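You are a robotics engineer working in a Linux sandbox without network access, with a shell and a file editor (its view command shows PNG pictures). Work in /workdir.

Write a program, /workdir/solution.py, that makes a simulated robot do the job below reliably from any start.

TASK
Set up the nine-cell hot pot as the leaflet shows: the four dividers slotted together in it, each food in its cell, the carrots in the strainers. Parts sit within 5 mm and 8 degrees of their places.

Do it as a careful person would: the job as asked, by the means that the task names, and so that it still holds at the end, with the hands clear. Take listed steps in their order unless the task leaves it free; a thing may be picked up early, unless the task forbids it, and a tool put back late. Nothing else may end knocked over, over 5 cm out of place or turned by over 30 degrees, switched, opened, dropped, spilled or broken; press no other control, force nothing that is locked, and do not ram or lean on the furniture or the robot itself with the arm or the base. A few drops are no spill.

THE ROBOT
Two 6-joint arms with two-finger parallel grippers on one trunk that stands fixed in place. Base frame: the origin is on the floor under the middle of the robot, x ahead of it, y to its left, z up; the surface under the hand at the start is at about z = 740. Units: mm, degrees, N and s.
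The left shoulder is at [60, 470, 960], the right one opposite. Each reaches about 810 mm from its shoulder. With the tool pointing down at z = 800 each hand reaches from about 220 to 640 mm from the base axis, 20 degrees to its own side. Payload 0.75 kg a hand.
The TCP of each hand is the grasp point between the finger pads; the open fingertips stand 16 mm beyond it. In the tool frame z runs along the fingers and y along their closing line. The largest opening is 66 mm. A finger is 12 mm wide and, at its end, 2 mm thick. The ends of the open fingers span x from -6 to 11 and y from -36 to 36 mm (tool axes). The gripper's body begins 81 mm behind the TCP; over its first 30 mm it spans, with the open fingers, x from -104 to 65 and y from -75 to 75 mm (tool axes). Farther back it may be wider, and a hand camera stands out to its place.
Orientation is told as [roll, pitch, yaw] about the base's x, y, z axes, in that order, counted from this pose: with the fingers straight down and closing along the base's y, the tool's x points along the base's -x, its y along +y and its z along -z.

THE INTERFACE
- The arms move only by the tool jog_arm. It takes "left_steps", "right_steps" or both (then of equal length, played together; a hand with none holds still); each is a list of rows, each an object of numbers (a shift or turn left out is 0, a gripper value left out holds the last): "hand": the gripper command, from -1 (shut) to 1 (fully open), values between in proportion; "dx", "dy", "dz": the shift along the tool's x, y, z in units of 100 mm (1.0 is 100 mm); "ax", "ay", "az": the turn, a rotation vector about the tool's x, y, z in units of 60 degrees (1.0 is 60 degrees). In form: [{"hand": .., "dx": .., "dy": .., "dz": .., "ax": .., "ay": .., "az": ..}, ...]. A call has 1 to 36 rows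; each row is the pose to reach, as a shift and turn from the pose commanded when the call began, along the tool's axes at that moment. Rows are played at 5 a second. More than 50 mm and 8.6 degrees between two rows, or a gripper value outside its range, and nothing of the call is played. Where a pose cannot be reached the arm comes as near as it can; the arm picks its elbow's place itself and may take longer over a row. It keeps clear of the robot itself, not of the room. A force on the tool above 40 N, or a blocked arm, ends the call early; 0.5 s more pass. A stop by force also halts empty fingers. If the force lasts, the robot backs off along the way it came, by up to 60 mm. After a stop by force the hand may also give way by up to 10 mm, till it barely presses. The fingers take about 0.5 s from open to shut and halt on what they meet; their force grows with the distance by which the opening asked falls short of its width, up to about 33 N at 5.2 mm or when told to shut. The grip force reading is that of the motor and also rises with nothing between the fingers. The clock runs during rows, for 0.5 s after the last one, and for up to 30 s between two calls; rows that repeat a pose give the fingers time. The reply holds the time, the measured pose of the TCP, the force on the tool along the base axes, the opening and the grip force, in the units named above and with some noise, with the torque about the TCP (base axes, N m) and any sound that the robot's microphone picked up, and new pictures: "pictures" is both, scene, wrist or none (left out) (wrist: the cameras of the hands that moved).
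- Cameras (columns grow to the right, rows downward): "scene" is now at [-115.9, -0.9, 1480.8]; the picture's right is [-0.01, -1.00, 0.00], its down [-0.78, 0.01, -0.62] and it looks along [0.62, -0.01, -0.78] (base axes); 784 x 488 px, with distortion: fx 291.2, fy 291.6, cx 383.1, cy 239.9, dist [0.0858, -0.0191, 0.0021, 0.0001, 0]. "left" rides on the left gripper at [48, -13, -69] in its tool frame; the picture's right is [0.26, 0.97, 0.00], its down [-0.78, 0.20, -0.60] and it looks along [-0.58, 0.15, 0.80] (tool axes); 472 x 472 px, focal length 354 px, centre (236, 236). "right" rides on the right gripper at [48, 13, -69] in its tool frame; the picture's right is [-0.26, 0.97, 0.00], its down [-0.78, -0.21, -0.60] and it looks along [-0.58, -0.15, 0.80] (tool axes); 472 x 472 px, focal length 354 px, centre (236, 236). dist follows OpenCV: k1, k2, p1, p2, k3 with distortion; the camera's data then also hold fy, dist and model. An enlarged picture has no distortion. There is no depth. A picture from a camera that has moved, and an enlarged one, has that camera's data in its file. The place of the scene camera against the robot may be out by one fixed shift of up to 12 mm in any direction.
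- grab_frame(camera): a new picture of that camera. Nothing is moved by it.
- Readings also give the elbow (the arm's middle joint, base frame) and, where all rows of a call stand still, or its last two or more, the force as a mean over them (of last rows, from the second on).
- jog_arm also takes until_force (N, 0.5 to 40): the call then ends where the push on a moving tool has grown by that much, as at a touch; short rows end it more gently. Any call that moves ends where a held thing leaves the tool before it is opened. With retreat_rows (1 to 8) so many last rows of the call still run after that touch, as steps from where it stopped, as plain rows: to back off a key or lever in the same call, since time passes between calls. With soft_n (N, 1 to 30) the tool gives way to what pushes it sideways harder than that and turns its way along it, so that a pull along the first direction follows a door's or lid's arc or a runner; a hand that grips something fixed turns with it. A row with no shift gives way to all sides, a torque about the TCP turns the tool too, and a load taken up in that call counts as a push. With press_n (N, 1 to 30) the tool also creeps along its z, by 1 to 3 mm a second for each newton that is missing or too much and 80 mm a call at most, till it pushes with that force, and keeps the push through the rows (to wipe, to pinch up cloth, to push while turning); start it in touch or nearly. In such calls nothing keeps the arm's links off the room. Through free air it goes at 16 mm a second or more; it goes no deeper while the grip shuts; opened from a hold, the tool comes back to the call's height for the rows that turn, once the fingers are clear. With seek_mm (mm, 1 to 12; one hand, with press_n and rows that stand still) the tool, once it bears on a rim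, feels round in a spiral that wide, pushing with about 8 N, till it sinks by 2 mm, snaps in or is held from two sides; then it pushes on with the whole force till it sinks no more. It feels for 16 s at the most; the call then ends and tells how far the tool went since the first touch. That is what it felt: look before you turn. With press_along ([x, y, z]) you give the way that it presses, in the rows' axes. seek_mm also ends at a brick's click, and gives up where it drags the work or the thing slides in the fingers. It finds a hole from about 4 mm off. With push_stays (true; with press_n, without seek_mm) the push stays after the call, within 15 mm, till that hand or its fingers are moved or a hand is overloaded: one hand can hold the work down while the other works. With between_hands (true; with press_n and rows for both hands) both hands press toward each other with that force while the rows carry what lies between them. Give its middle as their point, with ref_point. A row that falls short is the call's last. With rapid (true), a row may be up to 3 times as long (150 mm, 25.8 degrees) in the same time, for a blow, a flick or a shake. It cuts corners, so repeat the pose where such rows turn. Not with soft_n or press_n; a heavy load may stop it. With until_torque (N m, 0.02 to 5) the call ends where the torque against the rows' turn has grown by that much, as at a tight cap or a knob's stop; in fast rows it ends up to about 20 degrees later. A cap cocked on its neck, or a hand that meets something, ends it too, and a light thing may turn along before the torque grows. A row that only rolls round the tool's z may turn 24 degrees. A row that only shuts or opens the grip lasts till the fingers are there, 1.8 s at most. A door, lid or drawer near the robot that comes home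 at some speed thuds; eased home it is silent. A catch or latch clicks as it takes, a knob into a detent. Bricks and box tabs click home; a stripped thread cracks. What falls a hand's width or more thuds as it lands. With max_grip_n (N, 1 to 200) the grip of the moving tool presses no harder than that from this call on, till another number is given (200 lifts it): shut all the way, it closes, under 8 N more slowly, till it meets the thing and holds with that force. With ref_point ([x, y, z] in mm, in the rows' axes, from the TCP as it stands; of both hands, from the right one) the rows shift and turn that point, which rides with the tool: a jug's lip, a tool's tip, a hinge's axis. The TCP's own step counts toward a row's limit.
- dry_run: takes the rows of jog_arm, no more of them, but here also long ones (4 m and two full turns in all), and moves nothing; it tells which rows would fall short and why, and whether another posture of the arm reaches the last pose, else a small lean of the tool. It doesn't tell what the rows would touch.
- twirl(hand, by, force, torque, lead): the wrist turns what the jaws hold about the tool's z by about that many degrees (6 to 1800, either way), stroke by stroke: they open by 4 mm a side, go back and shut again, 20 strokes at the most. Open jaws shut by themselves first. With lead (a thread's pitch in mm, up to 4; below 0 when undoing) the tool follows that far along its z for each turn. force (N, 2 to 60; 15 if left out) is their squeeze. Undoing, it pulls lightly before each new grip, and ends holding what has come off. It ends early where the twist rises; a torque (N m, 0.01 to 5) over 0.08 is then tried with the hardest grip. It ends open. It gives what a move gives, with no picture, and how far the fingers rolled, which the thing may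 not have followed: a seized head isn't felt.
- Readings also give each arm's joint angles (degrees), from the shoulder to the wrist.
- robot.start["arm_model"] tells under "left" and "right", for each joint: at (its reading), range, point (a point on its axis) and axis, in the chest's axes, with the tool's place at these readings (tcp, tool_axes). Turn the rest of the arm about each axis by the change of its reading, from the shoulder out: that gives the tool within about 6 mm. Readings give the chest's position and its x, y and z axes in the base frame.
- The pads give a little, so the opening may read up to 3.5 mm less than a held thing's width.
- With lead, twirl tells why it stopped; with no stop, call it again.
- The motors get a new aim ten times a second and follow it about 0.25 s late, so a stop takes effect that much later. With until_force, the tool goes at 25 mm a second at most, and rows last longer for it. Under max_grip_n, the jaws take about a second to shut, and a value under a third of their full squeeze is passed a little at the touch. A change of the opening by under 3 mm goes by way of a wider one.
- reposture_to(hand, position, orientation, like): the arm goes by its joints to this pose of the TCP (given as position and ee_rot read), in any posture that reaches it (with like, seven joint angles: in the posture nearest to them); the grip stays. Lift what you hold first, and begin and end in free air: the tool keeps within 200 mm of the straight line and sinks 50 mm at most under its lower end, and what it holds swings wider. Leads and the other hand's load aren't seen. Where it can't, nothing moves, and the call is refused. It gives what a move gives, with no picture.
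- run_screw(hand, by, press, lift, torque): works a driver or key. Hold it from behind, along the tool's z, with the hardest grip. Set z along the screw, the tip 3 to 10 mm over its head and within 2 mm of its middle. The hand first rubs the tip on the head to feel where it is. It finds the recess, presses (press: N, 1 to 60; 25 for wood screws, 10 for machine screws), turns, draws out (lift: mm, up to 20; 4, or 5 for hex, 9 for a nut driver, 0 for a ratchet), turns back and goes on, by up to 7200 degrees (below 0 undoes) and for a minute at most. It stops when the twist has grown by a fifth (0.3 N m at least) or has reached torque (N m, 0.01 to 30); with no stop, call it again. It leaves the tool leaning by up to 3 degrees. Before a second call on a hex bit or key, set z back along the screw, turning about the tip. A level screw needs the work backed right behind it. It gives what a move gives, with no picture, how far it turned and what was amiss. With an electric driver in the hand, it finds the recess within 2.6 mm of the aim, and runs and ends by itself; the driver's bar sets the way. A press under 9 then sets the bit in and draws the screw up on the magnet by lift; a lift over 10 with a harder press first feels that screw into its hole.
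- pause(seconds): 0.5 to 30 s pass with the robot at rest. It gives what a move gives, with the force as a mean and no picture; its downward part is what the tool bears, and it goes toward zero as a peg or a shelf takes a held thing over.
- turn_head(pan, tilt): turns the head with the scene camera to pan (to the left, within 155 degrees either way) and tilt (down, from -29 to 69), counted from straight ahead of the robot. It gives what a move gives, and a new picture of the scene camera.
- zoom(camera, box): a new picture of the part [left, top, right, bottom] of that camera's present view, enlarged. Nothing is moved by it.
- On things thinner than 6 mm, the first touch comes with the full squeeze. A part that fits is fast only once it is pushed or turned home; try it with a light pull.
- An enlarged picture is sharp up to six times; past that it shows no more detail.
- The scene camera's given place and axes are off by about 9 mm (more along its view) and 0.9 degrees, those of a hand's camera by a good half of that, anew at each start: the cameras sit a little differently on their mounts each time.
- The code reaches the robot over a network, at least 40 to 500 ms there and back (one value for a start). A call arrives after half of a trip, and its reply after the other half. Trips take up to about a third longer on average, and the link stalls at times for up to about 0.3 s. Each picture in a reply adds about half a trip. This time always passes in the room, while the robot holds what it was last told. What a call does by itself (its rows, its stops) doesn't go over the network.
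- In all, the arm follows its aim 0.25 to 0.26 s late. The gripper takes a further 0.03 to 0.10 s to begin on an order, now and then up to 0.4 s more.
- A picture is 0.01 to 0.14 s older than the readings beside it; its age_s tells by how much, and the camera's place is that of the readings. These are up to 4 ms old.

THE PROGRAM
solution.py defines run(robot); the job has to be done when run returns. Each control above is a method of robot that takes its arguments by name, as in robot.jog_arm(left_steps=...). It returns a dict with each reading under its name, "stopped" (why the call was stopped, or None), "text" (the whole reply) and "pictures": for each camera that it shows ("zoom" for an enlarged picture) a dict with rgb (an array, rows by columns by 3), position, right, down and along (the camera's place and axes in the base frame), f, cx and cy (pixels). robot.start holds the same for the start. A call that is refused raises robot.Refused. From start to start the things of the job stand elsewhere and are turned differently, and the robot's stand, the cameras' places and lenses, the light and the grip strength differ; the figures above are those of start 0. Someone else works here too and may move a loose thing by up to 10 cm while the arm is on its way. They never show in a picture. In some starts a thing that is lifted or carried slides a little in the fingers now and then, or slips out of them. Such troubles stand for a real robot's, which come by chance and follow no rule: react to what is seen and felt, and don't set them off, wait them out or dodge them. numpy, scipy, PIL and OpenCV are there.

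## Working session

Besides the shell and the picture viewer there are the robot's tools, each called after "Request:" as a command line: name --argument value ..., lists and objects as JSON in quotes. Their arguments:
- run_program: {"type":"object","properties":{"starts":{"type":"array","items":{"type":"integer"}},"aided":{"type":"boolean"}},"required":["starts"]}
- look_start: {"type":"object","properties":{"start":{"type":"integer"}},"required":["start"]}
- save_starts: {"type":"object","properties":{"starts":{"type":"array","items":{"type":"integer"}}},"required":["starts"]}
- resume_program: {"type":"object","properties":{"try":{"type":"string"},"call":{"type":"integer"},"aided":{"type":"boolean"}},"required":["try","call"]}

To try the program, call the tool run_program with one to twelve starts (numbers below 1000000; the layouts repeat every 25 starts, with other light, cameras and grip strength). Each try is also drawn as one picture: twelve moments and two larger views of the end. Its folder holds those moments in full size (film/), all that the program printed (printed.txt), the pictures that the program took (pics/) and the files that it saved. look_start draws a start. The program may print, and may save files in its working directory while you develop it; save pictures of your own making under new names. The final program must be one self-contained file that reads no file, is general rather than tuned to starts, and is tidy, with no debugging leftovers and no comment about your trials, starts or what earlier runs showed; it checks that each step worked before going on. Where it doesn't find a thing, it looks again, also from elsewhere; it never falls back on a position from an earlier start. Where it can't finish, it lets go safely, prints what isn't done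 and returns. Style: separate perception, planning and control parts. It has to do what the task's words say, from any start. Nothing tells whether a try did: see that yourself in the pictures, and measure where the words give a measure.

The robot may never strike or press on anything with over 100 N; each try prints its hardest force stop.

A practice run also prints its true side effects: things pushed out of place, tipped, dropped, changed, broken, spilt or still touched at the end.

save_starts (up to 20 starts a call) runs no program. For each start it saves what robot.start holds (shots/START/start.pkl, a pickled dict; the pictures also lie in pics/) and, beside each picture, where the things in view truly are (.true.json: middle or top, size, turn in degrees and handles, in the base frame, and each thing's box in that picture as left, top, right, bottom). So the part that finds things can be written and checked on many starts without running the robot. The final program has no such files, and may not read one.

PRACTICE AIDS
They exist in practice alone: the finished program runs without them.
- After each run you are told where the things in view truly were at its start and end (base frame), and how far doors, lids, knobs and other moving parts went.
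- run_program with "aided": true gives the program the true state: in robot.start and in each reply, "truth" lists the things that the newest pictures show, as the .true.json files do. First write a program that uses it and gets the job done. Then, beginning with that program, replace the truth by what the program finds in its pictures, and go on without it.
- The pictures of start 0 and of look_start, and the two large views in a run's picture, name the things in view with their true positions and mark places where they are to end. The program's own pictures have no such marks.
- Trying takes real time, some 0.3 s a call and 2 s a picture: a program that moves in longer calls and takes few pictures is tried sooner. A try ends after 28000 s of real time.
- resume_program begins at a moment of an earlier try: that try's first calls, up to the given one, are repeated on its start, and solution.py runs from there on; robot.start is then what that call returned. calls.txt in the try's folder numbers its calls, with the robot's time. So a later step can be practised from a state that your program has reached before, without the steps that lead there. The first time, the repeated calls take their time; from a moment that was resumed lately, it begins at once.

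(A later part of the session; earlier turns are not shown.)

```bash
cd /workdir && cat src/k_plan.py
```

```text
# ======================================================================================
# Planning: the leaflet's layout
# ======================================================================================


class Seat:
    """Where a part belongs, in cells from the pot's middle: ahead, and to the left."""

    def __init__(self, kind, ahead, left, yaw=0):
        self.kind, self.name = kind, f"the {kind} at cell ({ahead:+g}, {left:+g})"
        height = POT_FLOOR + DIVIDER_HEIGHT / 2 * (kind in DIVIDERS) + CUP_FLOOR * (kind == "carrot")
        self.in_pot = flat_pose(ahead * CELL, left * CELL, height, yaw * DEG)

    def place(self, world):
        return world.pot.pose @ self.in_pot

    def occupant(self, world):
        middle = self.place(world)[:3, 3]
        return next((thing for thing in world.standing()
                     if thing.kind == self.kind and np.linalg.norm(thing.position - middle) < 30), None)

    def misfit(self, world):
        """How far its part is off, as a share of what the task allows."""
        thing = self.occupant(world)
        if thing is None:
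            return np.inf
        distance, angle = min((gap(thing.pose, place) for place in alike(self.kind, self.place(world))), key=lambda g: g[1])
        return max(distance / 5, (tilt_of(thing.pose) if self.kind in ROUND_FOODS else angle) / (8 * DEG))

    def builds_on(self, other):
        """Dividers go in one after the other and before all else, and a strainer before its carrot."""
        same_cell = np.allclose(self.in_pot[:2, 3], other.in_pot[:2, 3])
        return SEATS.index(other) < SEATS.index(self) and (other.kind in DIVIDERS or same_cell)

    def is_due(self, world, allowed):
        """Whether its part is to be brought or set right now."""
        if self.kind in DIVIDERS and any(other.occupant(world) for other in SEATS if other.builds_on(self)):
            return False
        return self.misfit(world) > allowed and all(other.occupant(world) for other in SEATS if self.builds_on(other))


SEATS = [Seat("lower divider", 0.5, 0, 90), Seat("lower divider", -0.5, 0, 90),
         Seat("upper divider", 0, -0.5), Seat("upper divider", 0, 0.5),
         Seat("strainer", 0, 1, 90), Seat("strainer", 0, -1, -90),
         Seat("tofu", 1, 0), Seat("tofu", -1, 0), Seat("corn", 1, 1), Seat("corn", -1, -1),
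         Seat("soup", 0, 0), Seat("carrot", 0, 1), Seat("carrot", 0, -1),
         Seat("mushroom", -1, 1), Seat("mushroom", 1, -1)]


def alike(kind, place):
    """The poses in which a part looks the same as in this one."""
    count = 1 if kind == "strainer" else 2 if kind in DIVIDERS else 4
    return [place @ flat_pose(0, 0, 0, 2 * np.pi * k / count) for k in range(count)]


# ======================================================================================
# Planning: keeping clear
# ======================================================================================

TRUNK_FRONT, TRUNK_TOP = 195.0, 838.0


class Prism(typing.NamedTuple):
    """An upright block with rounded corners in a part's frame; hollow if it has a wall."""
    half: tuple
    top: float
    corner: float = 0.0
    at: tuple = (0.0, 0.0)
    wall: float = np.inf

    def distance(self, points):
        """Seen from above."""
        beyond = np.abs(points[:, :2] - self.at) - self.half + self.corner
        outside = np.hypot(*np.maximum(beyond, 0).T) + np.minimum(beyond.max(axis=1), 0) - self.corner
        return np.maximum(outside, -outside - self.wall)


PRISMS = {
    "pot": [Prism((119, 119), POT_RIM, 13, wall=4.8), Prism((119, 119), POT_FLOOR, 13),
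            *(Prism((39, 12), 59, at=(0, y)) for y in (-131, 131)),
            *(Prism((6, 4), 55, at=(x, y)) for x in (-CELL / 2, CELL / 2) for y in (-110, 110))],
    "tray": [Prism((TRAY_HALF,) * 2, TRAY_RIM, 13, wall=4), Prism((TRAY_HALF,) * 2, TRAY_FLOOR, 13)],
    "rack": [Prism(tuple(RACK_HALF), 29)],
    "strainer": [Prism((CUP_RADIUS,) * 2, CUP_HEIGHT + 1.5, CUP_RADIUS, wall=7), Prism((6, 7), 100, 2, (STRAINER_GRIP[0], 0))],
    **{kind: [Prism((DIVIDER_LENGTH / 2, 1), DIVIDER_HEIGHT / 2)] for kind in DIVIDERS},
    **{kind: [Prism((width / 2,) * 2, height, width / 2 if kind in ROUND_FOODS else 2)]
       for kind, (width, height) in FOOD_SIZES.items()}}


def skin(corners, spacing):
    """Points on the faces of a piece that is given by its 2 x 2 x 2 corners."""
    counts = [int(np.linalg.norm(np.diff(corners, axis=k), axis=-1).max() / spacing) + 2 for k in range(3)]
    grid = np.einsum("ai,bj,ck,ijkx->abcx", *(np.linspace((1, 0), (0, 1), count) for count in counts), corners)
    outside = np.ones(counts, bool)
    outside[1:-1, 1:-1, 1:-1] = False
    return grid[outside]


@functools.cache
def hand_points(opening):
    return np.concatenate([skin(piece, 2.5 if piece[..., 2].max() > 0 else 9) for piece in hand_pieces(opening)])


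@functools.cache
def part_points(kind):
    if SHAPES[kind].bodies:
        return np.concatenate(SHAPES[kind].bodies)
    return skin(Thing(kind).corners(np.eye(4)).reshape(2, 2, 2, 3), 5)


def rise_needed(points, things, margin):
    """How far the points must rise to be above all that is under them or beside them within the margin."""
    rise = np.max(np.where(points[:, 0] < TRUNK_FRONT, TRUNK_TOP, TABLE) - points[:, 2])
    points = points[points[:, 2] < TABLE + 110 - rise]
    for thing in things:
        local = carry(inverse(thing.pose), points)
        for prism in PRISMS[thing.kind]:
            low = local[local[:, 2] < prism.top - rise]
            rise = np.max(prism.top - low[prism.distance(low) < margin, 2], initial=rise)
    return rise


def route(world, arm, goal, opening, clearance=14.0):
    """Stations that take a hand and what it holds up, over everything, and down to the goal."""
    start = arm.pose
    points = hand_points(round(max(opening, arm.opening)))[::3]
    if arm.held:
        points = np.r_[points, carry(arm.grip, part_points(arm.held.kind))]
    low = min(start[2, 3], goal[2, 3])
    count = int(gap(start, goal)[0] / 15 + 2 * gap(start, arm.between(start, goal, 0.5))[1] / (8 * DEG)) + 2
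    swept = [carry(at_height(arm.between(start, goal, share), low), points) for share in np.linspace(0, 1, count)]
    level = low + rise_needed(np.concatenate(swept), world.standing(), clearance) + clearance
    return [at_height(end, max(level, end[2, 3])) for end in (start, goal)] + [goal]


def viewpoint(arm, point, yaw, height):
    """A pose at that height from which the hand's camera looks at the point, leaning no more than it must."""
    outward = unit((point - arm.chain.shoulder) * (1, 1, 0))
    for lean in np.arange(0, 45, 5) * DEG:
        tool = tool_pose((0, 0, height), np.arctan2(outward[1], outward[0]) + yaw, outward * np.tan(lean) - Z)
        eye, along = (tool @ arm.mount)[:3, 3], (tool @ arm.mount)[:3, 2]
        tool = shifted(tool, (point - eye - along * min((point[2] - eye[2]) / along[2], 300)) * (1, 1, 0))
        if arm.reaches(tool) and tool[0, 3] > TRUNK_FRONT + 30:
            return tool
    return None


def watchpoint(arm, pot):
    """A pose beside the pot from which one hand's camera sees what the other hand holds over it."""
    side = np.sign(arm.chain.shoulder[1])
    return pot.pose @ tool_pose((0, side * 235, 175), -side * 90 * DEG, (0, -side * 0.6, -1))


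# ======================================================================================
# Planning: grasps and moves
# ======================================================================================

FINGER_GAP, RELEASE_GAP, NUDGE_OPENING, STAND_OFF = 8.0, 1.5, 8.0, 45.0


class Grasp(typing.NamedTuple):
    """The tool's pose in the frame of the thing, the thing's width there, and the fingers' opening as they come."""
    tool: np.ndarray
    width: float
    opening: float
    cost: float


class Move(typing.NamedTuple):
    cost: float
    arm: object
    thing: Thing
    grasp: Grasp
    goal: np.ndarray


def best_first(options):
    return sorted(options, key=lambda option: option.cost)


def pinches(point, depth, widths, leans, cost=0.0):
    """Grasps with the fingertips depth beyond a point; widths maps yaw to width. They lean about the closing line."""
    def tool(yaw, lean):
        return tool_pose(point, yaw * DEG) @ pose(rotation=turn(Y * lean * DEG)) @ pose(Z * depth - FINGER_TIP)

    return best_first(Grasp(tool(yaw, lean), width, max(width + 2 * FINGER_GAP, 24), cost + (lean / 12) ** 2)
                      for yaw, width in widths.items() for lean in leans)


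@functools.cache
def grasps(kind):
    if kind in DIVIDERS:
        return pinches(Z * (DIVIDER_HEIGHT / 2 - 9), 9, {0: 2, 180: 2}, range(-40, 41, 5))
    if kind == "strainer":
        return pinches(STRAINER_GRIP + Z * 2, 10, {0: 14, 90: 12, 180: 14, 270: 12}, range(-70, 71, 5))
    width, height = FOOD_SIZES[kind]
    yaws = range(0, 360, 45 if kind in ROUND_FOODS else 90)
    level = 9 if kind == "mushroom" else max(height - 14, 11.5)
    return pinches(Z * level, 4, dict.fromkeys(yaws, width), range(-35, 36, 5))


@functools.cache
def far_grasps(kind):
    """For a strainer at the end of the arm's reach: the fingertips just get hold of its grip, askew if need be."""
    widths = dict.fromkeys(range(0, 360, 10) if kind == "strainer" else (), 15)
    return pinches(STRAINER_GRIP + Z * 5, 4, widths, range(-70, -44, 2), 12)


def stand_off(tool):
    """Where the hand has a look before it goes there: above, or behind if its camera hangs low."""
    return shifted(tool, STAND_OFF * (Z if tool[2, 0] > 0 else -tool[:3, 2]))


def can_work_at(arm, tool):
    return arm.reaches(tool, 3) and arm.reaches(shifted(tool, Z * 90), 3)


def can_take(arm, grasp, place, things):
    tool = place @ grasp.tool
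    return (can_work_at(arm, tool) and arm.reaches(stand_off(tool), 3)
            and rise_needed(carry(tool, hand_points(grasp.opening)), things, 3) < -1.5)


def release_height(tool, width, things, margin=1):
    """How far short of its place a thing must be let go, for the fingers to have room."""
    return max(0.0, rise_needed(carry(tool, hand_points(width + 2 * RELEASE_GAP)), things, margin) + 0.5)


def approach(thing, goal, things):
    """The height over its goal from which a part is let down, and its step aside from a strainer's handle."""
    strainers = [other for other in things if other.kind == "strainer"]
    rise = rise_needed(carry(goal, part_points(thing.kind)), [other for other in things if other not in strainers], 25)
    aside = sum((-10 * other.pose[:3, 0] for other in strainers if other.covers(goal[:3, 3], 15)), np.zeros(3))
    return max(rise, 10) + 14, aside


def placings(arms, thing, holds, goals, things):
    """The ways to set the thing down at one of the goals with one of the grasps, best first."""
    moves = []
    for arm, goal, grasp in itertools.product(arms, goals, holds):
        tool = goal @ grasp.tool
        if can_work_at(arm, tool):
            drop = release_height(tool, grasp.width, things)
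            if drop < (40 if thing.kind in FOOD_SIZES else 1):
                cost = grasp.cost + arm.strain(tool) + (drop + release_height(tool, grasp.width, things, 4)) / 2
                moves.append(Move(cost, arm, thing, grasp, goal))
    return best_first(moves)


def feasible(moves, things):
    """The moves whose grasp can be had where their thing stands, best first; with a narrower opening if need be."""
    moves = [move._replace(cost=move.cost + move.arm.strain(move.thing.pose @ move.grasp.tool)) for move in moves]
    moves = [move._replace(cost=move.cost + less / 2, grasp=move.grasp._replace(opening=move.grasp.opening - less))
             for move in moves for less in (0, 4, 8) if move.grasp.opening - less >= move.grasp.width + FINGER_GAP]
    return (move for move in best_first(moves) if can_take(move.arm, move.grasp, move.thing.pose, things))


def takings(arms, thing, holds, things):
    """The ways to get at the thing where it stands, best first."""
    return feasible((Move(grasp.cost, arm, thing, grasp, thing.pose) for arm in arms for grasp in holds), things)


def direct_move(candidates, ways, things):
    """The best of the ways to set a part down for which one of the candidates can be taken, from any side that looks alike."""
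    moves = [Move(way.cost + 3 * (k > 0 and thing.kind in FOOD_SIZES), way.arm, thing,
                  way.grasp._replace(tool=own @ way.grasp.tool), way.goal @ inverse(own))
             for thing in candidates for way in ways for k, own in enumerate(alike(thing.kind, np.eye(4)))]
    return next(feasible(moves, things), None)


def free_spots(world, thing):
    """Places on the bare table, in the scene camera's view, where a part can be set down for a while."""
    things = world.standing([thing])
    disc = np.concatenate([circle(radius, TABLE + 1, 16) for radius in (15, 35)])
    return [(x, y) for x in range(275, 640, 40) for y in range(-320, 380, 40)
            if rise_needed(disc + (x, y, 0), things, 25) < 0]


def detour(world, arms, thing, ways):
    """The first of two moves, for a part that has to be set down and taken anew on its way."""
    things = world.standing([thing])
    takes = itertools.islice(takings(arms, thing, grasps(thing.kind) + far_grasps(thing.kind), world.standing()), 3)
    options = []
    for (x, y), take, yaw in itertools.product(free_spots(world, thing), takes, range(0, 360, 30)):
        spot = flat_pose(x, y, TABLE, yaw_of(thing.pose) + yaw * DEG)
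        if take.arm.chain.reaches(spot @ take.grasp.tool, 20):
            length = np.linalg.norm(spot[:3, 3] - thing.position) + gap(spot, ways[0].goal)[0]
            cost = take.cost + take.arm.strain(spot @ take.grasp.tool) + length / 200 + gap(spot, thing.pose)[1]
            options += [(take._replace(cost=cost + way.cost + way.arm.strain(spot @ way.grasp.tool), goal=spot), way)
                        for way in ways[:6] if way.arm.chain.slack(spot @ way.grasp.tool) > 20]
    for move, way in sorted(options, key=lambda option: option[0].cost):
        if all(can_take(step.arm, step.grasp, move.goal, things) for step in (move, way)):
            return move
    return None


def plan_move(world, arms, seat):
    """The next move toward filling a seat, or None if there is none."""
    seated = [other.occupant(world) for other in SEATS]
    candidates = [thing for thing in world.standing() if thing.kind == seat.kind and thing not in seated]
    candidates = [seat.occupant(world)] if seat.occupant(world) else candidates
    if not candidates:
        return None
    ways = placings(arms, candidates[0], grasps(seat.kind), [seat.place(world)], world.standing([seat.occupant(world)]))
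    moves = [direct_move(candidates, ways, world.standing())]
    if ways and not any(moves) and seat.kind not in DIVIDERS:
        moves = [detour(world, arms, thing, [way for way in ways if way.arm is arm])
                 for thing in candidates for arm in {way.arm.side: way.arm for way in ways}.values()]
    return min(filter(None, moves), key=lambda move: move.cost, default=None)


def plan_nudge(world, arms, seat):
    """A way to draw a food to its place with the fingertips on its top, as the fingers have no room beside it."""
    thing = seat.occupant(world)
    place = flat_pose(*seat.place(world)[:2, 3], thing.position[2], yaw_of(thing.pose if thing.kind in ROUND_FOODS else world.pot.pose))
    goal = min(alike(thing.kind, place), key=lambda turned: gap(turned, thing.pose)[1])
    top, things = FOOD_SIZES[thing.kind][1], world.standing([thing])
    for point in [Z * top, *circle(5, top, 8)]:
        touches = pinches(point, 0, dict.fromkeys(range(0, 360, 15), 0), range(-20, 21, 5))
        for move in takings(arms, thing, [touch._replace(opening=NUDGE_OPENING) for touch in touches], things):
            if release_height(goal @ move.grasp.tool, NUDGE_OPENING, things) == 0:
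                return move._replace(goal=goal)
    return None


def best_goal(world, arm, places):
    """The easiest of these places for the part as the hand holds it, turned as suits the hand; None if none will do."""
    thing = arm.held
    turns = (0, 15, 30, 45, 60, 75) if thing.kind in ROUND_FOODS and len(places) == 1 else (0,)
    goals = [goal @ flat_pose(0, 0, 0, yaw * DEG) for place in places for goal in alike(thing.kind, place) for yaw in turns]
    ways = placings([arm], thing, [Grasp(inverse(arm.grip), arm.width, arm.width, 0)], goals, world.standing())
    return min(ways, key=lambda way: way.cost + np.dot(gap(way.goal, arm.held_pose), (0.005, 8))).goal if ways else None


def plan_put(world, arm, seats=()):
    """Where a part that is already in the hand goes: to one of the seats if it can, else out of the way."""
    thing = arm.held
    for seat in seats:
        if seat.kind == thing.kind and not seat.occupant(world):
            if (goal := best_goal(world, arm, [seat.place(world)])) is not None:
                return goal
    if thing.kind in DIVIDERS:
        spare = [slot for slot in rack_slots(world.rack.pose) if not world.is_taken(slot, thing.kind)]
    else:
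        spare = [flat_pose(x, y, TABLE, yaw_of(arm.held_pose) + yaw * DEG) for x, y in free_spots(world, thing) for yaw in (-40, 0, 40)]
    return best_goal(world, arm, spare)


# ======================================================================================
# Planning: sliding the pot
# ======================================================================================

WORKPLACE = flat_pose(328, -5, TABLE)
POT_OUTLINE = np.concatenate([edge_shape(points).ends[:, 0] for points in (rounded_square(119, 13, 1), rectangle(39, 143, 48))])


def slid(a, b, share):
    return flat_pose(*(a + (b - a) * share)[:3, 3], yaw_of(a) + wrap(yaw_of(b) - yaw_of(a)) * share)


def pot_grasp(arm, places, things):
    """A pinch of the wall on the arm's own side that serves at all these places of the pot."""
    point = np.array([-74, np.sign(arm.chain.shoulder[1]) * POT_WALL, POT_RIM - 10])
    for grasp in pinches(point, 10, {0: 3}, range(-45, 46, 5)):
        if all(can_take(arm, grasp, place, things) for place in places):
            return grasp
    return None


def plan_slide(world, arms, wanted):
    """The place nearest to the wanted one to which the pot slides freely, and each arm's grasp for that."""
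    pot = world.pot
    things = world.standing(world.with_contents(pot))
    options = itertools.product(range(-60, 101, 20), range(-100, 101, 5), (14, 9, 5, 2))
    for x, y, margin in sorted(options, key=lambda o: np.hypot(o[0], o[1]) + 300 / o[2]):
        goal = shifted(wanted, (x, y, 0))
        swept = np.concatenate([carry(slid(pot.pose, goal, share), POT_OUTLINE) for share in np.linspace(0.1, 1, 28)])
        if goal[0, 3] >= WORKPLACE[0, 3] and rise_needed(swept, things, margin) < 0:
            holds = [pot_grasp(arm, (pot.pose, goal), things) for arm in arms]
            if all(holds):
                return goal, holds
    return None, None
```

```bash
cd /workdir && cat src/m_control.py src/n_handling.py src/p_job.py
```

```text
# ======================================================================================
# Control: moving soft arms with friction
# ======================================================================================

MAX_OPENING = 66.0
MAX_ROWS = 36


class Trouble(Exception):
    """A step did not work out."""


class Link:
    """The robot's controls, with the newest readings kept."""

    def __init__(self, robot):
        self.robot = robot
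        self.readings = dict(robot.start)
        self.moves = 0

    def call(self, name, **arguments):
        try:
            reply = getattr(self.robot, name)(**arguments)
        except self.robot.Refused as refusal:
            raise Trouble(f"{name} was refused: {refusal}") from refusal
        self.readings.update(reply)
        self.moves += name not in ("zoom", "grab_frame")
        return reply

    def play(self, tracks, opening=None, **options):
        """Plays a list of commanded poses for each drive, all together."""
        fingers = {} if opening is None else {"hand": float(np.clip(2 * opening / MAX_OPENING - 1, -1, 1))}
        for first in range(0, max(map(len, tracks.values())), MAX_ROWS):
            parts = {drive: track[first:first + MAX_ROWS] for drive, track in tracks.items()}
            steps = {drive.side + "_steps": [drive.row(command) | fingers for command in part] for drive, part in parts.items()}
            reply = self.call("jog_arm", **steps, **options)
            stopped = reply["stopped"] or "out of reach" * ("out of reach" in reply["text"])
            for drive, part in parts.items():
                drive.command = drive.relaxed() if stopped else part[-1]
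                drive.command_known &= not stopped
            if stopped:
                raise Trouble(f"the move was stopped: {stopped}")


class Friction:
    """Learns how far each joint's command has to lead it: sag plus a band against the motion."""

    PRIOR = np.array([[0, 0, .29, 0], [-.05, -.14, .24, .055], [0, -.15, .25, .055],
                      [0, 0, .16, 0], [0, 0, .09, 0], [0, 0, .33, 0]]) * DEG
    SPREAD = np.array([[.03, 0, .1, 0], [.15, .05, .15, .02], [.1, .06, .1, .02],
                       [.03, .3, .05, .1], [.03, .3, .05, .1], [.03, .3, .08, 0]]) * DEG
    NOISE = 0.2 * DEG

    def __init__(self):
        self.weights = self.PRIOR.copy()
        self.covariance = np.array([np.diag(s**2) for s in self.SPREAD])

    @staticmethod
    def features(loads, way):
        return np.stack([np.ones(6), loads, way, way * np.abs(loads)], axis=1)

    def lead(self, loads, way):
        return np.sum(self.weights * self.features(loads, way), axis=1)

    def learn(self, loads, way, lead, joints):
        features = self.features(loads, way)
        for j in np.flatnonzero(joints):
            self.covariance[j] += np.diag(0.1 * self.SPREAD[j]) ** 2
            spread = self.covariance[j] @ features[j]
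            variance = features[j] @ spread + self.NOISE**2
            surprise = np.clip(lead[j] - self.weights[j] @ features[j], -2.5 * variance**0.5, 2.5 * variance**0.5)
            self.weights[j] += spread * surprise / variance
            self.covariance[j] -= np.outer(spread, spread) / variance


class Drive:
    """Works out the commands that make one arm's readings follow a path."""

    def __init__(self, link, side):
        self.link, self.side = link, side
        self.chain = Chain(link.readings["arm_model"][side], np.round(link.readings["chest position"]))
        self.friction = Friction()
        self.command = self.reading
        self.command_known = False
        self.way, self.run = np.zeros(6), np.zeros(6)
        self.payload = 0.0

    @property
    def reading(self):
        angles = self.link.readings[self.side + "_ee_rot"]
        rotation = Rotation.from_euler("xyz", angles, degrees=True).as_matrix() @ TOOL_DOWN
        return pose(self.link.readings[self.side + "_position"], rotation)

    @property
    def opening(self):
        return self.link.readings[self.side + "_gripper_width"]

    @property
    def squeezes(self):
        return self.link.readings[self.side + "_grasp_force"] > 2

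    def loads(self, q):
        return self.chain.loads(q, self.payload)

    def relaxed(self):
        """The command that holds the arm where it stands without pressing on anything."""
        q = self.chain.joints(self.reading)
        self.way = np.zeros(6)
        return self.chain.tool(q + self.friction.lead(self.loads(q), self.way))

    def anchor(self):
        """Gives the arm an absolute command where it stands, since rows count from the command."""
        command = self.relaxed()
        angles = Rotation.from_matrix(command[:3, :3] @ TOOL_DOWN).as_euler("xyz", degrees=True)
        self.link.call("reposture_to", hand=self.side, position=command[:3, 3].tolist(),
                       orientation=angles.tolist(), like=list(self.link.readings[self.side + "_joint angles"]))
        self.command, self.command_known = command, True

    def row(self, command):
        twist = twist_between(self.command, command) / np.repeat([100, 60 * DEG], 3)
        return dict(zip(("dx", "dy", "dz", "ax", "ay", "az"), twist.tolist()))

    def between(self, a, b, share):
        """A pose on the way from a to b; the wrist turns the way that keeps it within its range."""
        headings = [np.arctan2(*self.chain.to_wrist(p)[1::-1]) for p in (a, b)]
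        yaws = [heading + wrap(tool_yaw(p) - heading) for p, heading in zip((a, b), headings)]
        blend = a + (b - a) * share
        return tool_pose(blend[:3, 3], yaws[0] + (yaws[1] - yaws[0]) * share, blend[:3, 2])

    def path(self, stations, speed):
        """Poses for the rows through the stations, easing in and out; speed is in mm a row."""
        stations = [self.reading] + list(stations)
        lengths = []
        for a, b in zip(stations, stations[1:]):
            angle = 2 * gap(a, self.between(a, b, 0.5))[1] / DEG
            lengths.append(max(gap(a, b)[0] / speed, angle / min(6.0, speed / 3), 1e-3))
        marks = np.r_[0, np.cumsum(lengths)]
        poses = []
        for mark in eased(int(np.ceil(marks[-1])) + 3) * marks[-1]:
            k = min(np.searchsorted(marks, mark) - 1, len(lengths) - 1)
            poses.append(self.between(stations[k], stations[k + 1], (mark - marks[k]) / lengths[k]))
        return poses

    def commands(self, poses):
        """Leads each joint by its sag and friction, so that the readings pass through the poses."""
        track = np.array([self.chain.joints(p) for p in [self.reading] + poses])
        self.way, self.run = np.zeros(6), np.zeros(6)
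        commands = []
        for k, q in enumerate(track):
            ahead = track[min(k + 3, len(track) - 1)] - q
            flips = (np.abs(ahead) > 0.05 * DEG) & (np.sign(ahead) != self.way)
            self.way[flips], self.run[flips] = np.sign(ahead[flips]), 0
            self.run += np.abs(q - track[max(k - 1, 0)])
            commands.append(self.chain.tool(q + self.friction.lead(self.loads(q), self.way)))
        return commands

    def learn_friction(self):
        if self.command_known:
            q = self.chain.joints(self.reading)
            self.friction.learn(self.loads(q), self.way, self.chain.joints(self.command) - q, self.run > 1.2 * DEG)


def eased(count):
    """Shares of a way for so many rows, slow at both ends."""
    pace = np.minimum(1, np.minimum(np.arange(1, count + 1) / 3, np.arange(count, 0, -1) / 4))
    return np.cumsum(pace) / pace.sum()


class Arm(Drive):
    """A drive that is told true poses, with its camera's mount and what its hand holds."""

    def __init__(self, link, side):
        super().__init__(link, side)
        self.calibration = Calibration(self.chain)
        self.mount = self.held = self.grip = self.width = None
        outward = np.sign(self.chain.shoulder[1])
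        self.rest = tool_pose((300, 480 * outward, 1000), -30 * DEG * outward)

    @property
    def pose(self):
        return self.calibration.true_pose(self.reading)

    @property
    def held_pose(self):
        return self.pose @ self.grip

    def reaches(self, place, slack=12.0):
        return self.chain.slack(place) > -40 and self.chain.reaches(self.calibration.reading_for(place), slack)

    def strain(self, place):
        """A cost for poses near the end of the arm's reach or of its wrist's roll."""
        slack = self.chain.slack(place)
        return (self.chain.joints(place)[5] / (100 * DEG)) ** 2 + (max(0, 40 - slack) / 15) ** 2 + (max(0, 20 - slack) / 3) ** 2

    def go(self, stations, speed=25.0, opening=None, free=True):
        """Moves through true poses; free tells that it touches nothing at the end."""
        poses = self.path([self.calibration.reading_for(station) for station in stations], speed)
        self.link.play({self: self.commands(poses)}, opening)
        if free:
            self.learn_friction()
        note("go", self.side, stations[-1], "off", self.pose[:3, 3] - stations[-1][:3, 3], gap(self.pose, stations[-1])[1] / DEG)

    def settle(self, goal, sideways, height=5.0, tries=3):
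        """Rises a little and comes down anew, aiming off by half the miss, until the hand is that near the goal."""
        aim = goal
        for _ in range(tries):
            miss = self.pose[:3, 3] - goal[:3, 3]
            if np.hypot(*miss[:2]) < sideways and abs(miss[2]) < height:
                return
            aim = shifted(aim, -np.clip(miss / 2, -1, 1))
            self.go([shifted(aim, Z * 12), aim], 5.0, free=False)

    def drag(self, goal):
        """Moves sideways against friction, aiming farther and farther beyond the goal until the hand is there."""
        aim = goal
        for _ in range(6):
            self.go([aim], 3.0, free=False)
            miss = (self.pose[:3, 3] - goal[:3, 3]) * (1, 1, 0)
            if np.linalg.norm(miss) < 1.3:
                return
            aim = shifted(aim, -np.clip(0.8 * miss, -2.5, 2.5))

    def grips(self, width):
        return 0.72 * width - 0.9 < self.opening < width + 3 and self.squeezes

    def take(self, thing, grasp):
        self.held, self.grip, self.width, thing.holder = thing, inverse(grasp.tool), grasp.width, self
        self.payload = 0.25 if thing.kind in DIVIDERS else 0.04

    def give_up(self):
        self.held.pose, self.held.holder = self.held_pose, None
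        self.held, self.payload = None, 0.0

    def set_fingers(self, opening, rows=3, **options):
        self.link.play({self: [self.relaxed()] * rows}, opening, **options)


# ======================================================================================
# Control: picking up, setting down and sliding, each checked as it goes
# ======================================================================================

FULL_GRIP = 200
GRIP_FORCES = {"tofu": 8, "soup": 15, "carrot": 15, "corn": 15, "mushroom": 12}
SEARCH_SPOTS = [np.array([x, y, TABLE]) for y in (-260, -1, 260) for x in (400, 660)]
NUDGE_DEPTH = 3.0


class Hands:
    def __init__(self, link, arms, world, sight):
        self.link, self.arms, self.world, self.sight = link, arms, world, sight

    def other(self, arm):
        return self.arms[1 - self.arms.index(arm)]

    def travel(self, arm, goal, opening=None):
        arm.go(route(self.world, arm, goal, opening or 0), 20 if arm.held else 28, opening)

    def rise(self, arm, height):
        arm.go([shifted(arm.pose, Z * height)], 8, free=False)

    def park(self, arm):
        if gap(arm.pose, arm.rest)[0] > 40:
            self.travel(arm, arm.rest)
        if not arm.command_known:
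            arm.anchor()

    def stand_by(self, arm, thing):
        """The free hand watches while a divider is set in, and keeps out of the way otherwise."""
        goal = watchpoint(arm, self.world.pot)
        if thing.kind not in DIVIDERS or not arm.reaches(goal):
            self.park(arm)
        elif gap(arm.pose, goal)[0] > 20:
            self.travel(arm, goal, MAX_OPENING)

    def find_camera(self, arm):
        inward = -np.sign(arm.chain.shoulder[1])
        for shift in ((0, 0, 0), (60, 120 * inward, -20), (0, 220 * inward, -20)):
            self.travel(arm, shifted(arm.rest, shift), MAX_OPENING)
            if self.sight.find_camera(arm):
                return self.park(arm)
        raise Trouble(f"the {arm.side} camera does not show its fingers")

    def look_around(self, arm, spot, yaws, height):
        """A hand's pictures of a spot on the table from several sides."""
        self.park(self.other(arm))
        views = []
        for yaw in yaws:
            goal = viewpoint(arm, np.r_[spot[:2], TABLE + 30], yaw * DEG, height)
            if goal is not None:
                self.travel(arm, goal, MAX_OPENING)
                views.append(self.sight.hand_view(arm))
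        return views

    def search(self, seats):
        """Looks for the lost parts with the hands' cameras: where they were last seen, then all over the table."""
        for spot in [part.last_seen for part in self.world.lost() if part.last_seen is not None] + SEARCH_SPOTS:
            arm = min(self.arms, key=lambda arm: np.linalg.norm(spot - arm.chain.shoulder))
            goal = viewpoint(arm, spot, 0, 930)
            if self.world.lost() and goal is not None:
                self.park(self.other(arm))
                self.travel(arm, goal, MAX_OPENING)
                view = self.sight.bearings(arm)[0]
                self.sight.search_lost(seats, view, lambda points: view)

    def check_pot(self):
        if not self.sight.confirm_vessel(self.world.pot, 2.5):
            raise Trouble("the pot is not where it was")

    def check_grip(self, arm, kind, width):
        note("grip", kind, arm.opening, self.link.readings[arm.side + "_grasp_force"])
        if not arm.grips(width):
            raise Trouble(f"the {kind} is not in the fingers")

    def look_at(self, arm, thing):
        if thing is self.world.pot:
            self.check_pot()
            self.sight.bearings(arm)
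            return
        view, trusted = self.sight.bearings(arm, [thing])
        if not self.sight.confirm(thing, view, 2 if trusted else 5):
            raise Trouble(f"the {thing.kind} is not where it was")

    def hover(self, arm, thing, grasp):
        """Brings the open fingers over a thing and has a close look at it; returns the tool's pose for the grasp."""
        self.travel(arm, stand_off(thing.pose @ grasp.tool), grasp.opening)
        for _ in range(3):
            self.look_at(arm, thing)
            goal = thing.pose @ grasp.tool
            if gap(arm.pose, stand_off(goal))[0] < 7:
                break
            arm.go([stand_off(goal)], 8)
        return goal

    def reach_around(self, arm, thing, grasp):
        goal = self.hover(arm, thing, grasp)
        arm.go([arm.between(goal, stand_off(goal), 0.6), goal], 6, free=False)
        arm.settle(goal, 2, 2, 2)
        if gap(arm.pose, goal)[0] > 5:
            raise Trouble(f"the fingers do not get around the {thing.kind}")

    def pick(self, arm, thing, grasp):
        self.stand_by(self.other(arm), thing)
        self.reach_around(arm, thing, grasp)
        arm.set_fingers(0, 6, max_grip_n=GRIP_FORCES.get(thing.kind, FULL_GRIP))
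        self.check_grip(arm, thing.kind, grasp.width)
        arm.take(thing, grasp)
        self.rise(arm, 40)
        self.check_grip(arm, thing.kind, grasp.width)

    def look_at_held(self, arm):
        """Measures how the part sits in the fingers."""
        thing = arm.held
        self.check_grip(arm, thing.kind, arm.width)
        if thing.kind in DIVIDERS:
            views = [self.sight.view_of(np.r_[thing.corners(arm.held_pose), self.world.pot.corners()])]
            view, trusted = self.sight.bearings(self.other(arm))
            views += [view] * trusted
        else:
            views = [self.sight.bearings(arm)[0]]
        if not self.sight.confirm_held(arm, views):
            raise Trouble(f"the {thing.kind} does not show in the fingers")

    def lower(self, arm, goal):
        """Lets the held part down step by step, and stops if it catches on something."""
        way = arm.pose[2, 3] - goal[2, 3]
        for height in np.linspace(way, 0, int(way / 32) + 2)[1:]:
            arm.go([shifted(goal, Z * height)], 5, free=False)
            if arm.pose[2, 3] - goal[2, 3] > height + 7:
                raise Trouble(f"the {arm.held.kind} does not go down")
        arm.settle(goal, 3 if arm.held.kind in DIVIDERS else 1.3, 8, 4)

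    def let_go(self, arm):
        arm.set_fingers(arm.width + 2 * RELEASE_GAP + 8 * (arm.held.kind not in FOOD_SIZES), 4)
        arm.give_up()
        self.rise(arm, 50)

    def put(self, arm, goal):
        """Sets the held part down at a goal; a goal in the pot follows the pot."""
        thing, pot = arm.held, self.world.pot
        in_pot = inverse(pot.pose) @ goal if pot.covers(goal[:3, 3], POT_WALL) else None
        height, aside = approach(thing, goal, self.world.standing())

        def tool(shift):
            return shifted(goal @ inverse(arm.grip), shift)

        self.stand_by(self.other(arm), thing)
        self.travel(arm, tool(Z * height + aside))
        for _ in range(3):
            if in_pot is not None:
                self.check_pot()
                goal = pot.pose @ in_pot
            self.look_at_held(arm)
            goal = best_goal(self.world, arm, [goal])
            if goal is None:
                raise Trouble(f"the {thing.kind} cannot be set down as it is held")
            distance, angle = gap(arm.pose, tool(Z * height + aside))
            if distance < 7 and angle < 3 * DEG:
                break
            self.travel(arm, tool(Z * height + aside))
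        drop = release_height(tool(0), arm.width, self.world.standing())
        note("put", thing.kind, "drop", drop)
        arm.go([tool(Z * (height - 4)), tool(Z * (height - 10))], 4)
        arm.settle(tool(Z * (height - 10)), 1.5 if thing.kind in DIVIDERS else 3)
        self.lower(arm, tool(Z * drop))
        self.let_go(arm)
        self.check_result(arm, thing, goal)

    def check_result(self, arm, thing, goal):
        thing.pose = goal
        arm.set_fingers(MAX_OPENING, 2)
        if not self.sight.confirm(thing, self.sight.bearings(arm, [thing])[0], 3):
            raise Trouble(f"the {thing.kind} does not stand where it was left")

    def set_aside(self, arm, goal):
        """Sets the held part down on a spare place by feel alone."""
        tool = goal @ inverse(arm.grip)
        self.park(self.other(arm))
        self.travel(arm, shifted(tool, Z * approach(arm.held, goal, self.world.standing())[0]))
        with contextlib.suppress(Trouble):
            self.lower(arm, tool)
        self.let_go(arm)

    def nudge(self, arm, thing, touch, goal):
        """Draws a food a few millimetres, with the fingertips pressed lightly on its top."""
        self.park(self.other(arm))
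        start = self.hover(arm, thing, touch._replace(opening=24))
        arm.go([shifted(start, Z * 30)], 8, touch.opening)
        arm.go([shifted(start, -Z * NUDGE_DEPTH)], 4, free=False)
        end = at_height(goal @ inverse(thing.pose) @ arm.pose, start[2, 3] - NUDGE_DEPTH)
        arm.drag(end)
        self.rise(arm, 55)
        self.check_result(arm, thing, goal)

    def slide_pot(self, goal, holds):
        """Slides the pot over the table, with one of its walls pinched in each hand."""
        pot = self.world.pot
        for arm in self.arms:
            self.park(arm)
        for arm, grasp in zip(self.arms, holds):
            self.reach_around(arm, pot, grasp)
        self.link.play({arm: [arm.relaxed()] * 4 for arm in self.arms}, 0, max_grip_n=FULL_GRIP)
        for arm, grasp in zip(self.arms, holds):
            self.check_grip(arm, "pot", grasp.width)
        places = [slid(pot.pose, goal, share) for share in eased(int(gap(pot.pose, goal)[0] / 8) + 5)]
        grips = {arm: inverse(pot.pose) @ arm.pose for arm in self.arms}
        self.link.play({arm: arm.commands([arm.calibration.reading_for(place @ grip) for place in places])
                        for arm, grip in grips.items()})
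        for arm in self.arms:
            note("slid", arm.side, arm.opening, arm.pose @ inverse(grips[arm]), goal)
        self.link.play({arm: [arm.relaxed()] * 2 for arm in self.arms})
        self.world.move(pot, at_height(slid(*(arm.pose @ inverse(grip) for arm, grip in grips.items()), 0.5), TABLE))
        self.link.play({arm: [arm.relaxed()] * 3 for arm in self.arms}, holds[0].width + 10)
        for arm in self.arms:
            self.rise(arm, 50)
            self.park(arm)

    def withdraw(self):
        """After a trouble: frees the fingers of anything but a part that is still held, and parks the arms."""
        for arm in self.arms:
            if arm.held and not arm.grips(arm.width):
                thing = arm.held
                arm.give_up()
                thing.lose()
            if not arm.held and arm.squeezes:
                arm.set_fingers(min(arm.opening + 7, MAX_OPENING))
        for arm in self.arms:
            self.park(arm)


# ======================================================================================
# The job
# ======================================================================================

MOVES_PER_SEAT, MAX_FETCHES, MAX_SEARCHES, MAX_TROUBLES = 8, 6, 4, 25
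MISFIT_TO_MEND = 0.75


class Job:
    def __init__(self, robot):
        self.link = Link(robot)
        self.arms = [Arm(self.link, "left"), Arm(self.link, "right")]
        self.world = World([seat.kind for seat in SEATS])
        self.sight = Sight(self.link, self.arms, self.world)
        self.hands = Hands(self.link, self.arms, self.world, self.sight)
        self.tries = collections.Counter()
        self.home = self.workplace = None
        self.prepared = self.calibrated = self.pot_is_away = False

    def may_try(self, what, limit):
        self.tries[what] += 1
        return self.tries[what] <= limit

    def prepare(self):
        for arm in self.arms:
            arm.anchor()
        for arm in self.arms:
            self.hands.find_camera(arm)
        self.sight.aim_head()
        self.prepared = True

    def survey(self):
        self.hands.withdraw()
        missing = self.sight.survey(SEATS)
        note("missing", [thing.kind for thing in missing + self.world.lost()])
        note("world", self.world)
        for vessel in missing:
            if vessel is self.world.pot or vessel.pose is None:
                self.sight.aim_head()
                raise Trouble(f"the {vessel.kind} is not to be seen")

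    def calibrate(self):
        """Each hand looks at what stands on its side and at the pot, to learn where it truly is."""
        world, hands = self.world, self.hands
        for arm, vessel, yaws in zip(self.arms, (world.rack, world.tray), ((40, -20, -70), (-30, 40))):
            views = hands.look_around(arm, vessel.position, yaws, 910)
            if not self.sight.calibrate(arm, hands.look_around(arm, world.pot.position, (0,), 900) + views):
                raise Trouble(f"the pot or the {vessel.kind} is not where it was")
            if vessel is world.rack:
                self.sight.sort_dividers(views)
        self.calibrated = True

    def slide(self, wanted):
        goal, holds = plan_slide(self.world, self.arms, wanted)
        if goal is not None and not self.pot_is_at(goal):
            self.hands.slide_pot(goal, holds)
            self.survey()
            if not self.pot_is_at(goal):
                raise Trouble("the pot has not come along")

    def pot_is_at(self, place):
        return place is not None and np.abs(self.world.pot.corners(place) - self.world.pot.corners()).max() < 20

    def fetch_pot(self):
        """Draws the pot near, so that the hands reach into all of its cells from above."""
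        pot = self.world.pot
        self.home = pot.pose if self.home is None else self.home
        self.pot_is_away = True
        self.slide(WORKPLACE)
        for arm in self.arms[::-1]:
            for view in self.hands.look_around(arm, pot.position, (-45, 0, 45), 890):
                self.sight.register(arm, view)
        self.workplace = pot.pose

    def return_pot(self):
        """Slides the pot back; what could not be done by now is given up."""
        self.tries.update(dict.fromkeys(self.due_seats(), MOVES_PER_SEAT))
        self.slide(self.home)
        self.pot_is_away = False

    def due_seats(self):
        allowed = MISFIT_TO_MEND if self.pot_is_away else 1
        return [seat for seat in SEATS if self.tries[seat] < MOVES_PER_SEAT and seat.is_due(self.world, allowed)]

    def free_hand(self, arm):
        """Deals with a part that is still held after a trouble: on to its seat, else aside to be taken anew."""
        onward = self.may_try("held", 2)
        goal = plan_put(self.world, arm, [seat for seat in SEATS if onward and seat.is_due(self.world, 1)])
        if goal is None:
            raise Trouble(f"there is no place for the {arm.held.kind}")
        if onward:
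            self.hands.put(arm, goal)
        else:
            self.hands.set_aside(arm, goal)
            self.survey()

    def serve(self, seat):
        """Makes one move toward a part sitting well in the seat; tells whether there was one."""
        nudging = seat.kind in FOOD_SIZES and seat.occupant(self.world)
        move = (plan_nudge if nudging else plan_move)(self.world, self.arms, seat)
        if move is None:
            note("no move", seat.name)
            return False
        self.tries[seat] += 1
        self.tries["held"] = 0
        note("nudge" if nudging else "move", seat.name, move.arm.side, move.cost, move.thing.pose, move.grasp.tool, move.goal)
        if nudging:
            self.hands.nudge(move.arm, move.thing, move.grasp, move.goal)
        else:
            self.hands.pick(move.arm, move.thing, move.grasp)
            self.hands.put(move.arm, move.goal)
        note("misfit", seat.name, seat.misfit(self.world))
        return True

    def step(self):
        """Does the next thing for the pot's contents; tells whether there was one."""
        holder = next((arm for arm in self.arms if arm.held), None)
        due = self.due_seats()
        if not self.calibrated:
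            self.calibrate()
        elif holder:
            self.free_hand(holder)
        elif self.world.lost() and self.may_try("search", MAX_SEARCHES):
            self.hands.search(SEATS)
        elif due and not self.pot_is_at(self.workplace) and self.may_try("fetch", MAX_FETCHES):
            self.fetch_pot()
        elif not any(self.serve(seat) for seat in due):
            if not due or self.pot_is_at(WORKPLACE) or not self.may_try("fetch", MAX_FETCHES):
                return False
            self.fetch_pot()
        return True

    def work(self):
        """Goes on from whatever state things are in, until a fresh look shows nothing more to do."""
        if not self.prepared:
            self.prepare()
        self.survey()
        while True:
            if self.step():
                while self.step():
                    pass
                self.survey()
            elif self.pot_is_away:
                self.return_pot()
            else:
                return self.hands.withdraw()

    def give_up(self):
        """Sets down what is still held, and takes the hands out of the way."""
        for arm in self.arms:
            with contextlib.suppress(Trouble):
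                if arm.held:
                    goal = plan_put(self.world, arm)
                    self.hands.set_aside(arm, arm.held.pose if goal is None else goal)
        with contextlib.suppress(Trouble):
            self.hands.withdraw()

    def undone(self):
        if self.world.pot.pose is None:
            return ["everything, as the pot was not found"]
        return [seat.name for seat in SEATS if seat.misfit(self.world) > 1] + ["putting the pot back"] * self.pot_is_away


def run(robot):
    job = Job(robot)
    for _ in range(MAX_TROUBLES):
        try:
            job.work()
            break
        except (Trouble, ValueError, cv2.error) as trouble:
            print(f"Looking again, as {trouble}.")
            note("TROUBLE", trouble)
    else:
        job.give_up()
    undone = job.undone()
    print("Not done: " + "; ".join(undone) + "." if undone else "The hot pot is set up.")
```

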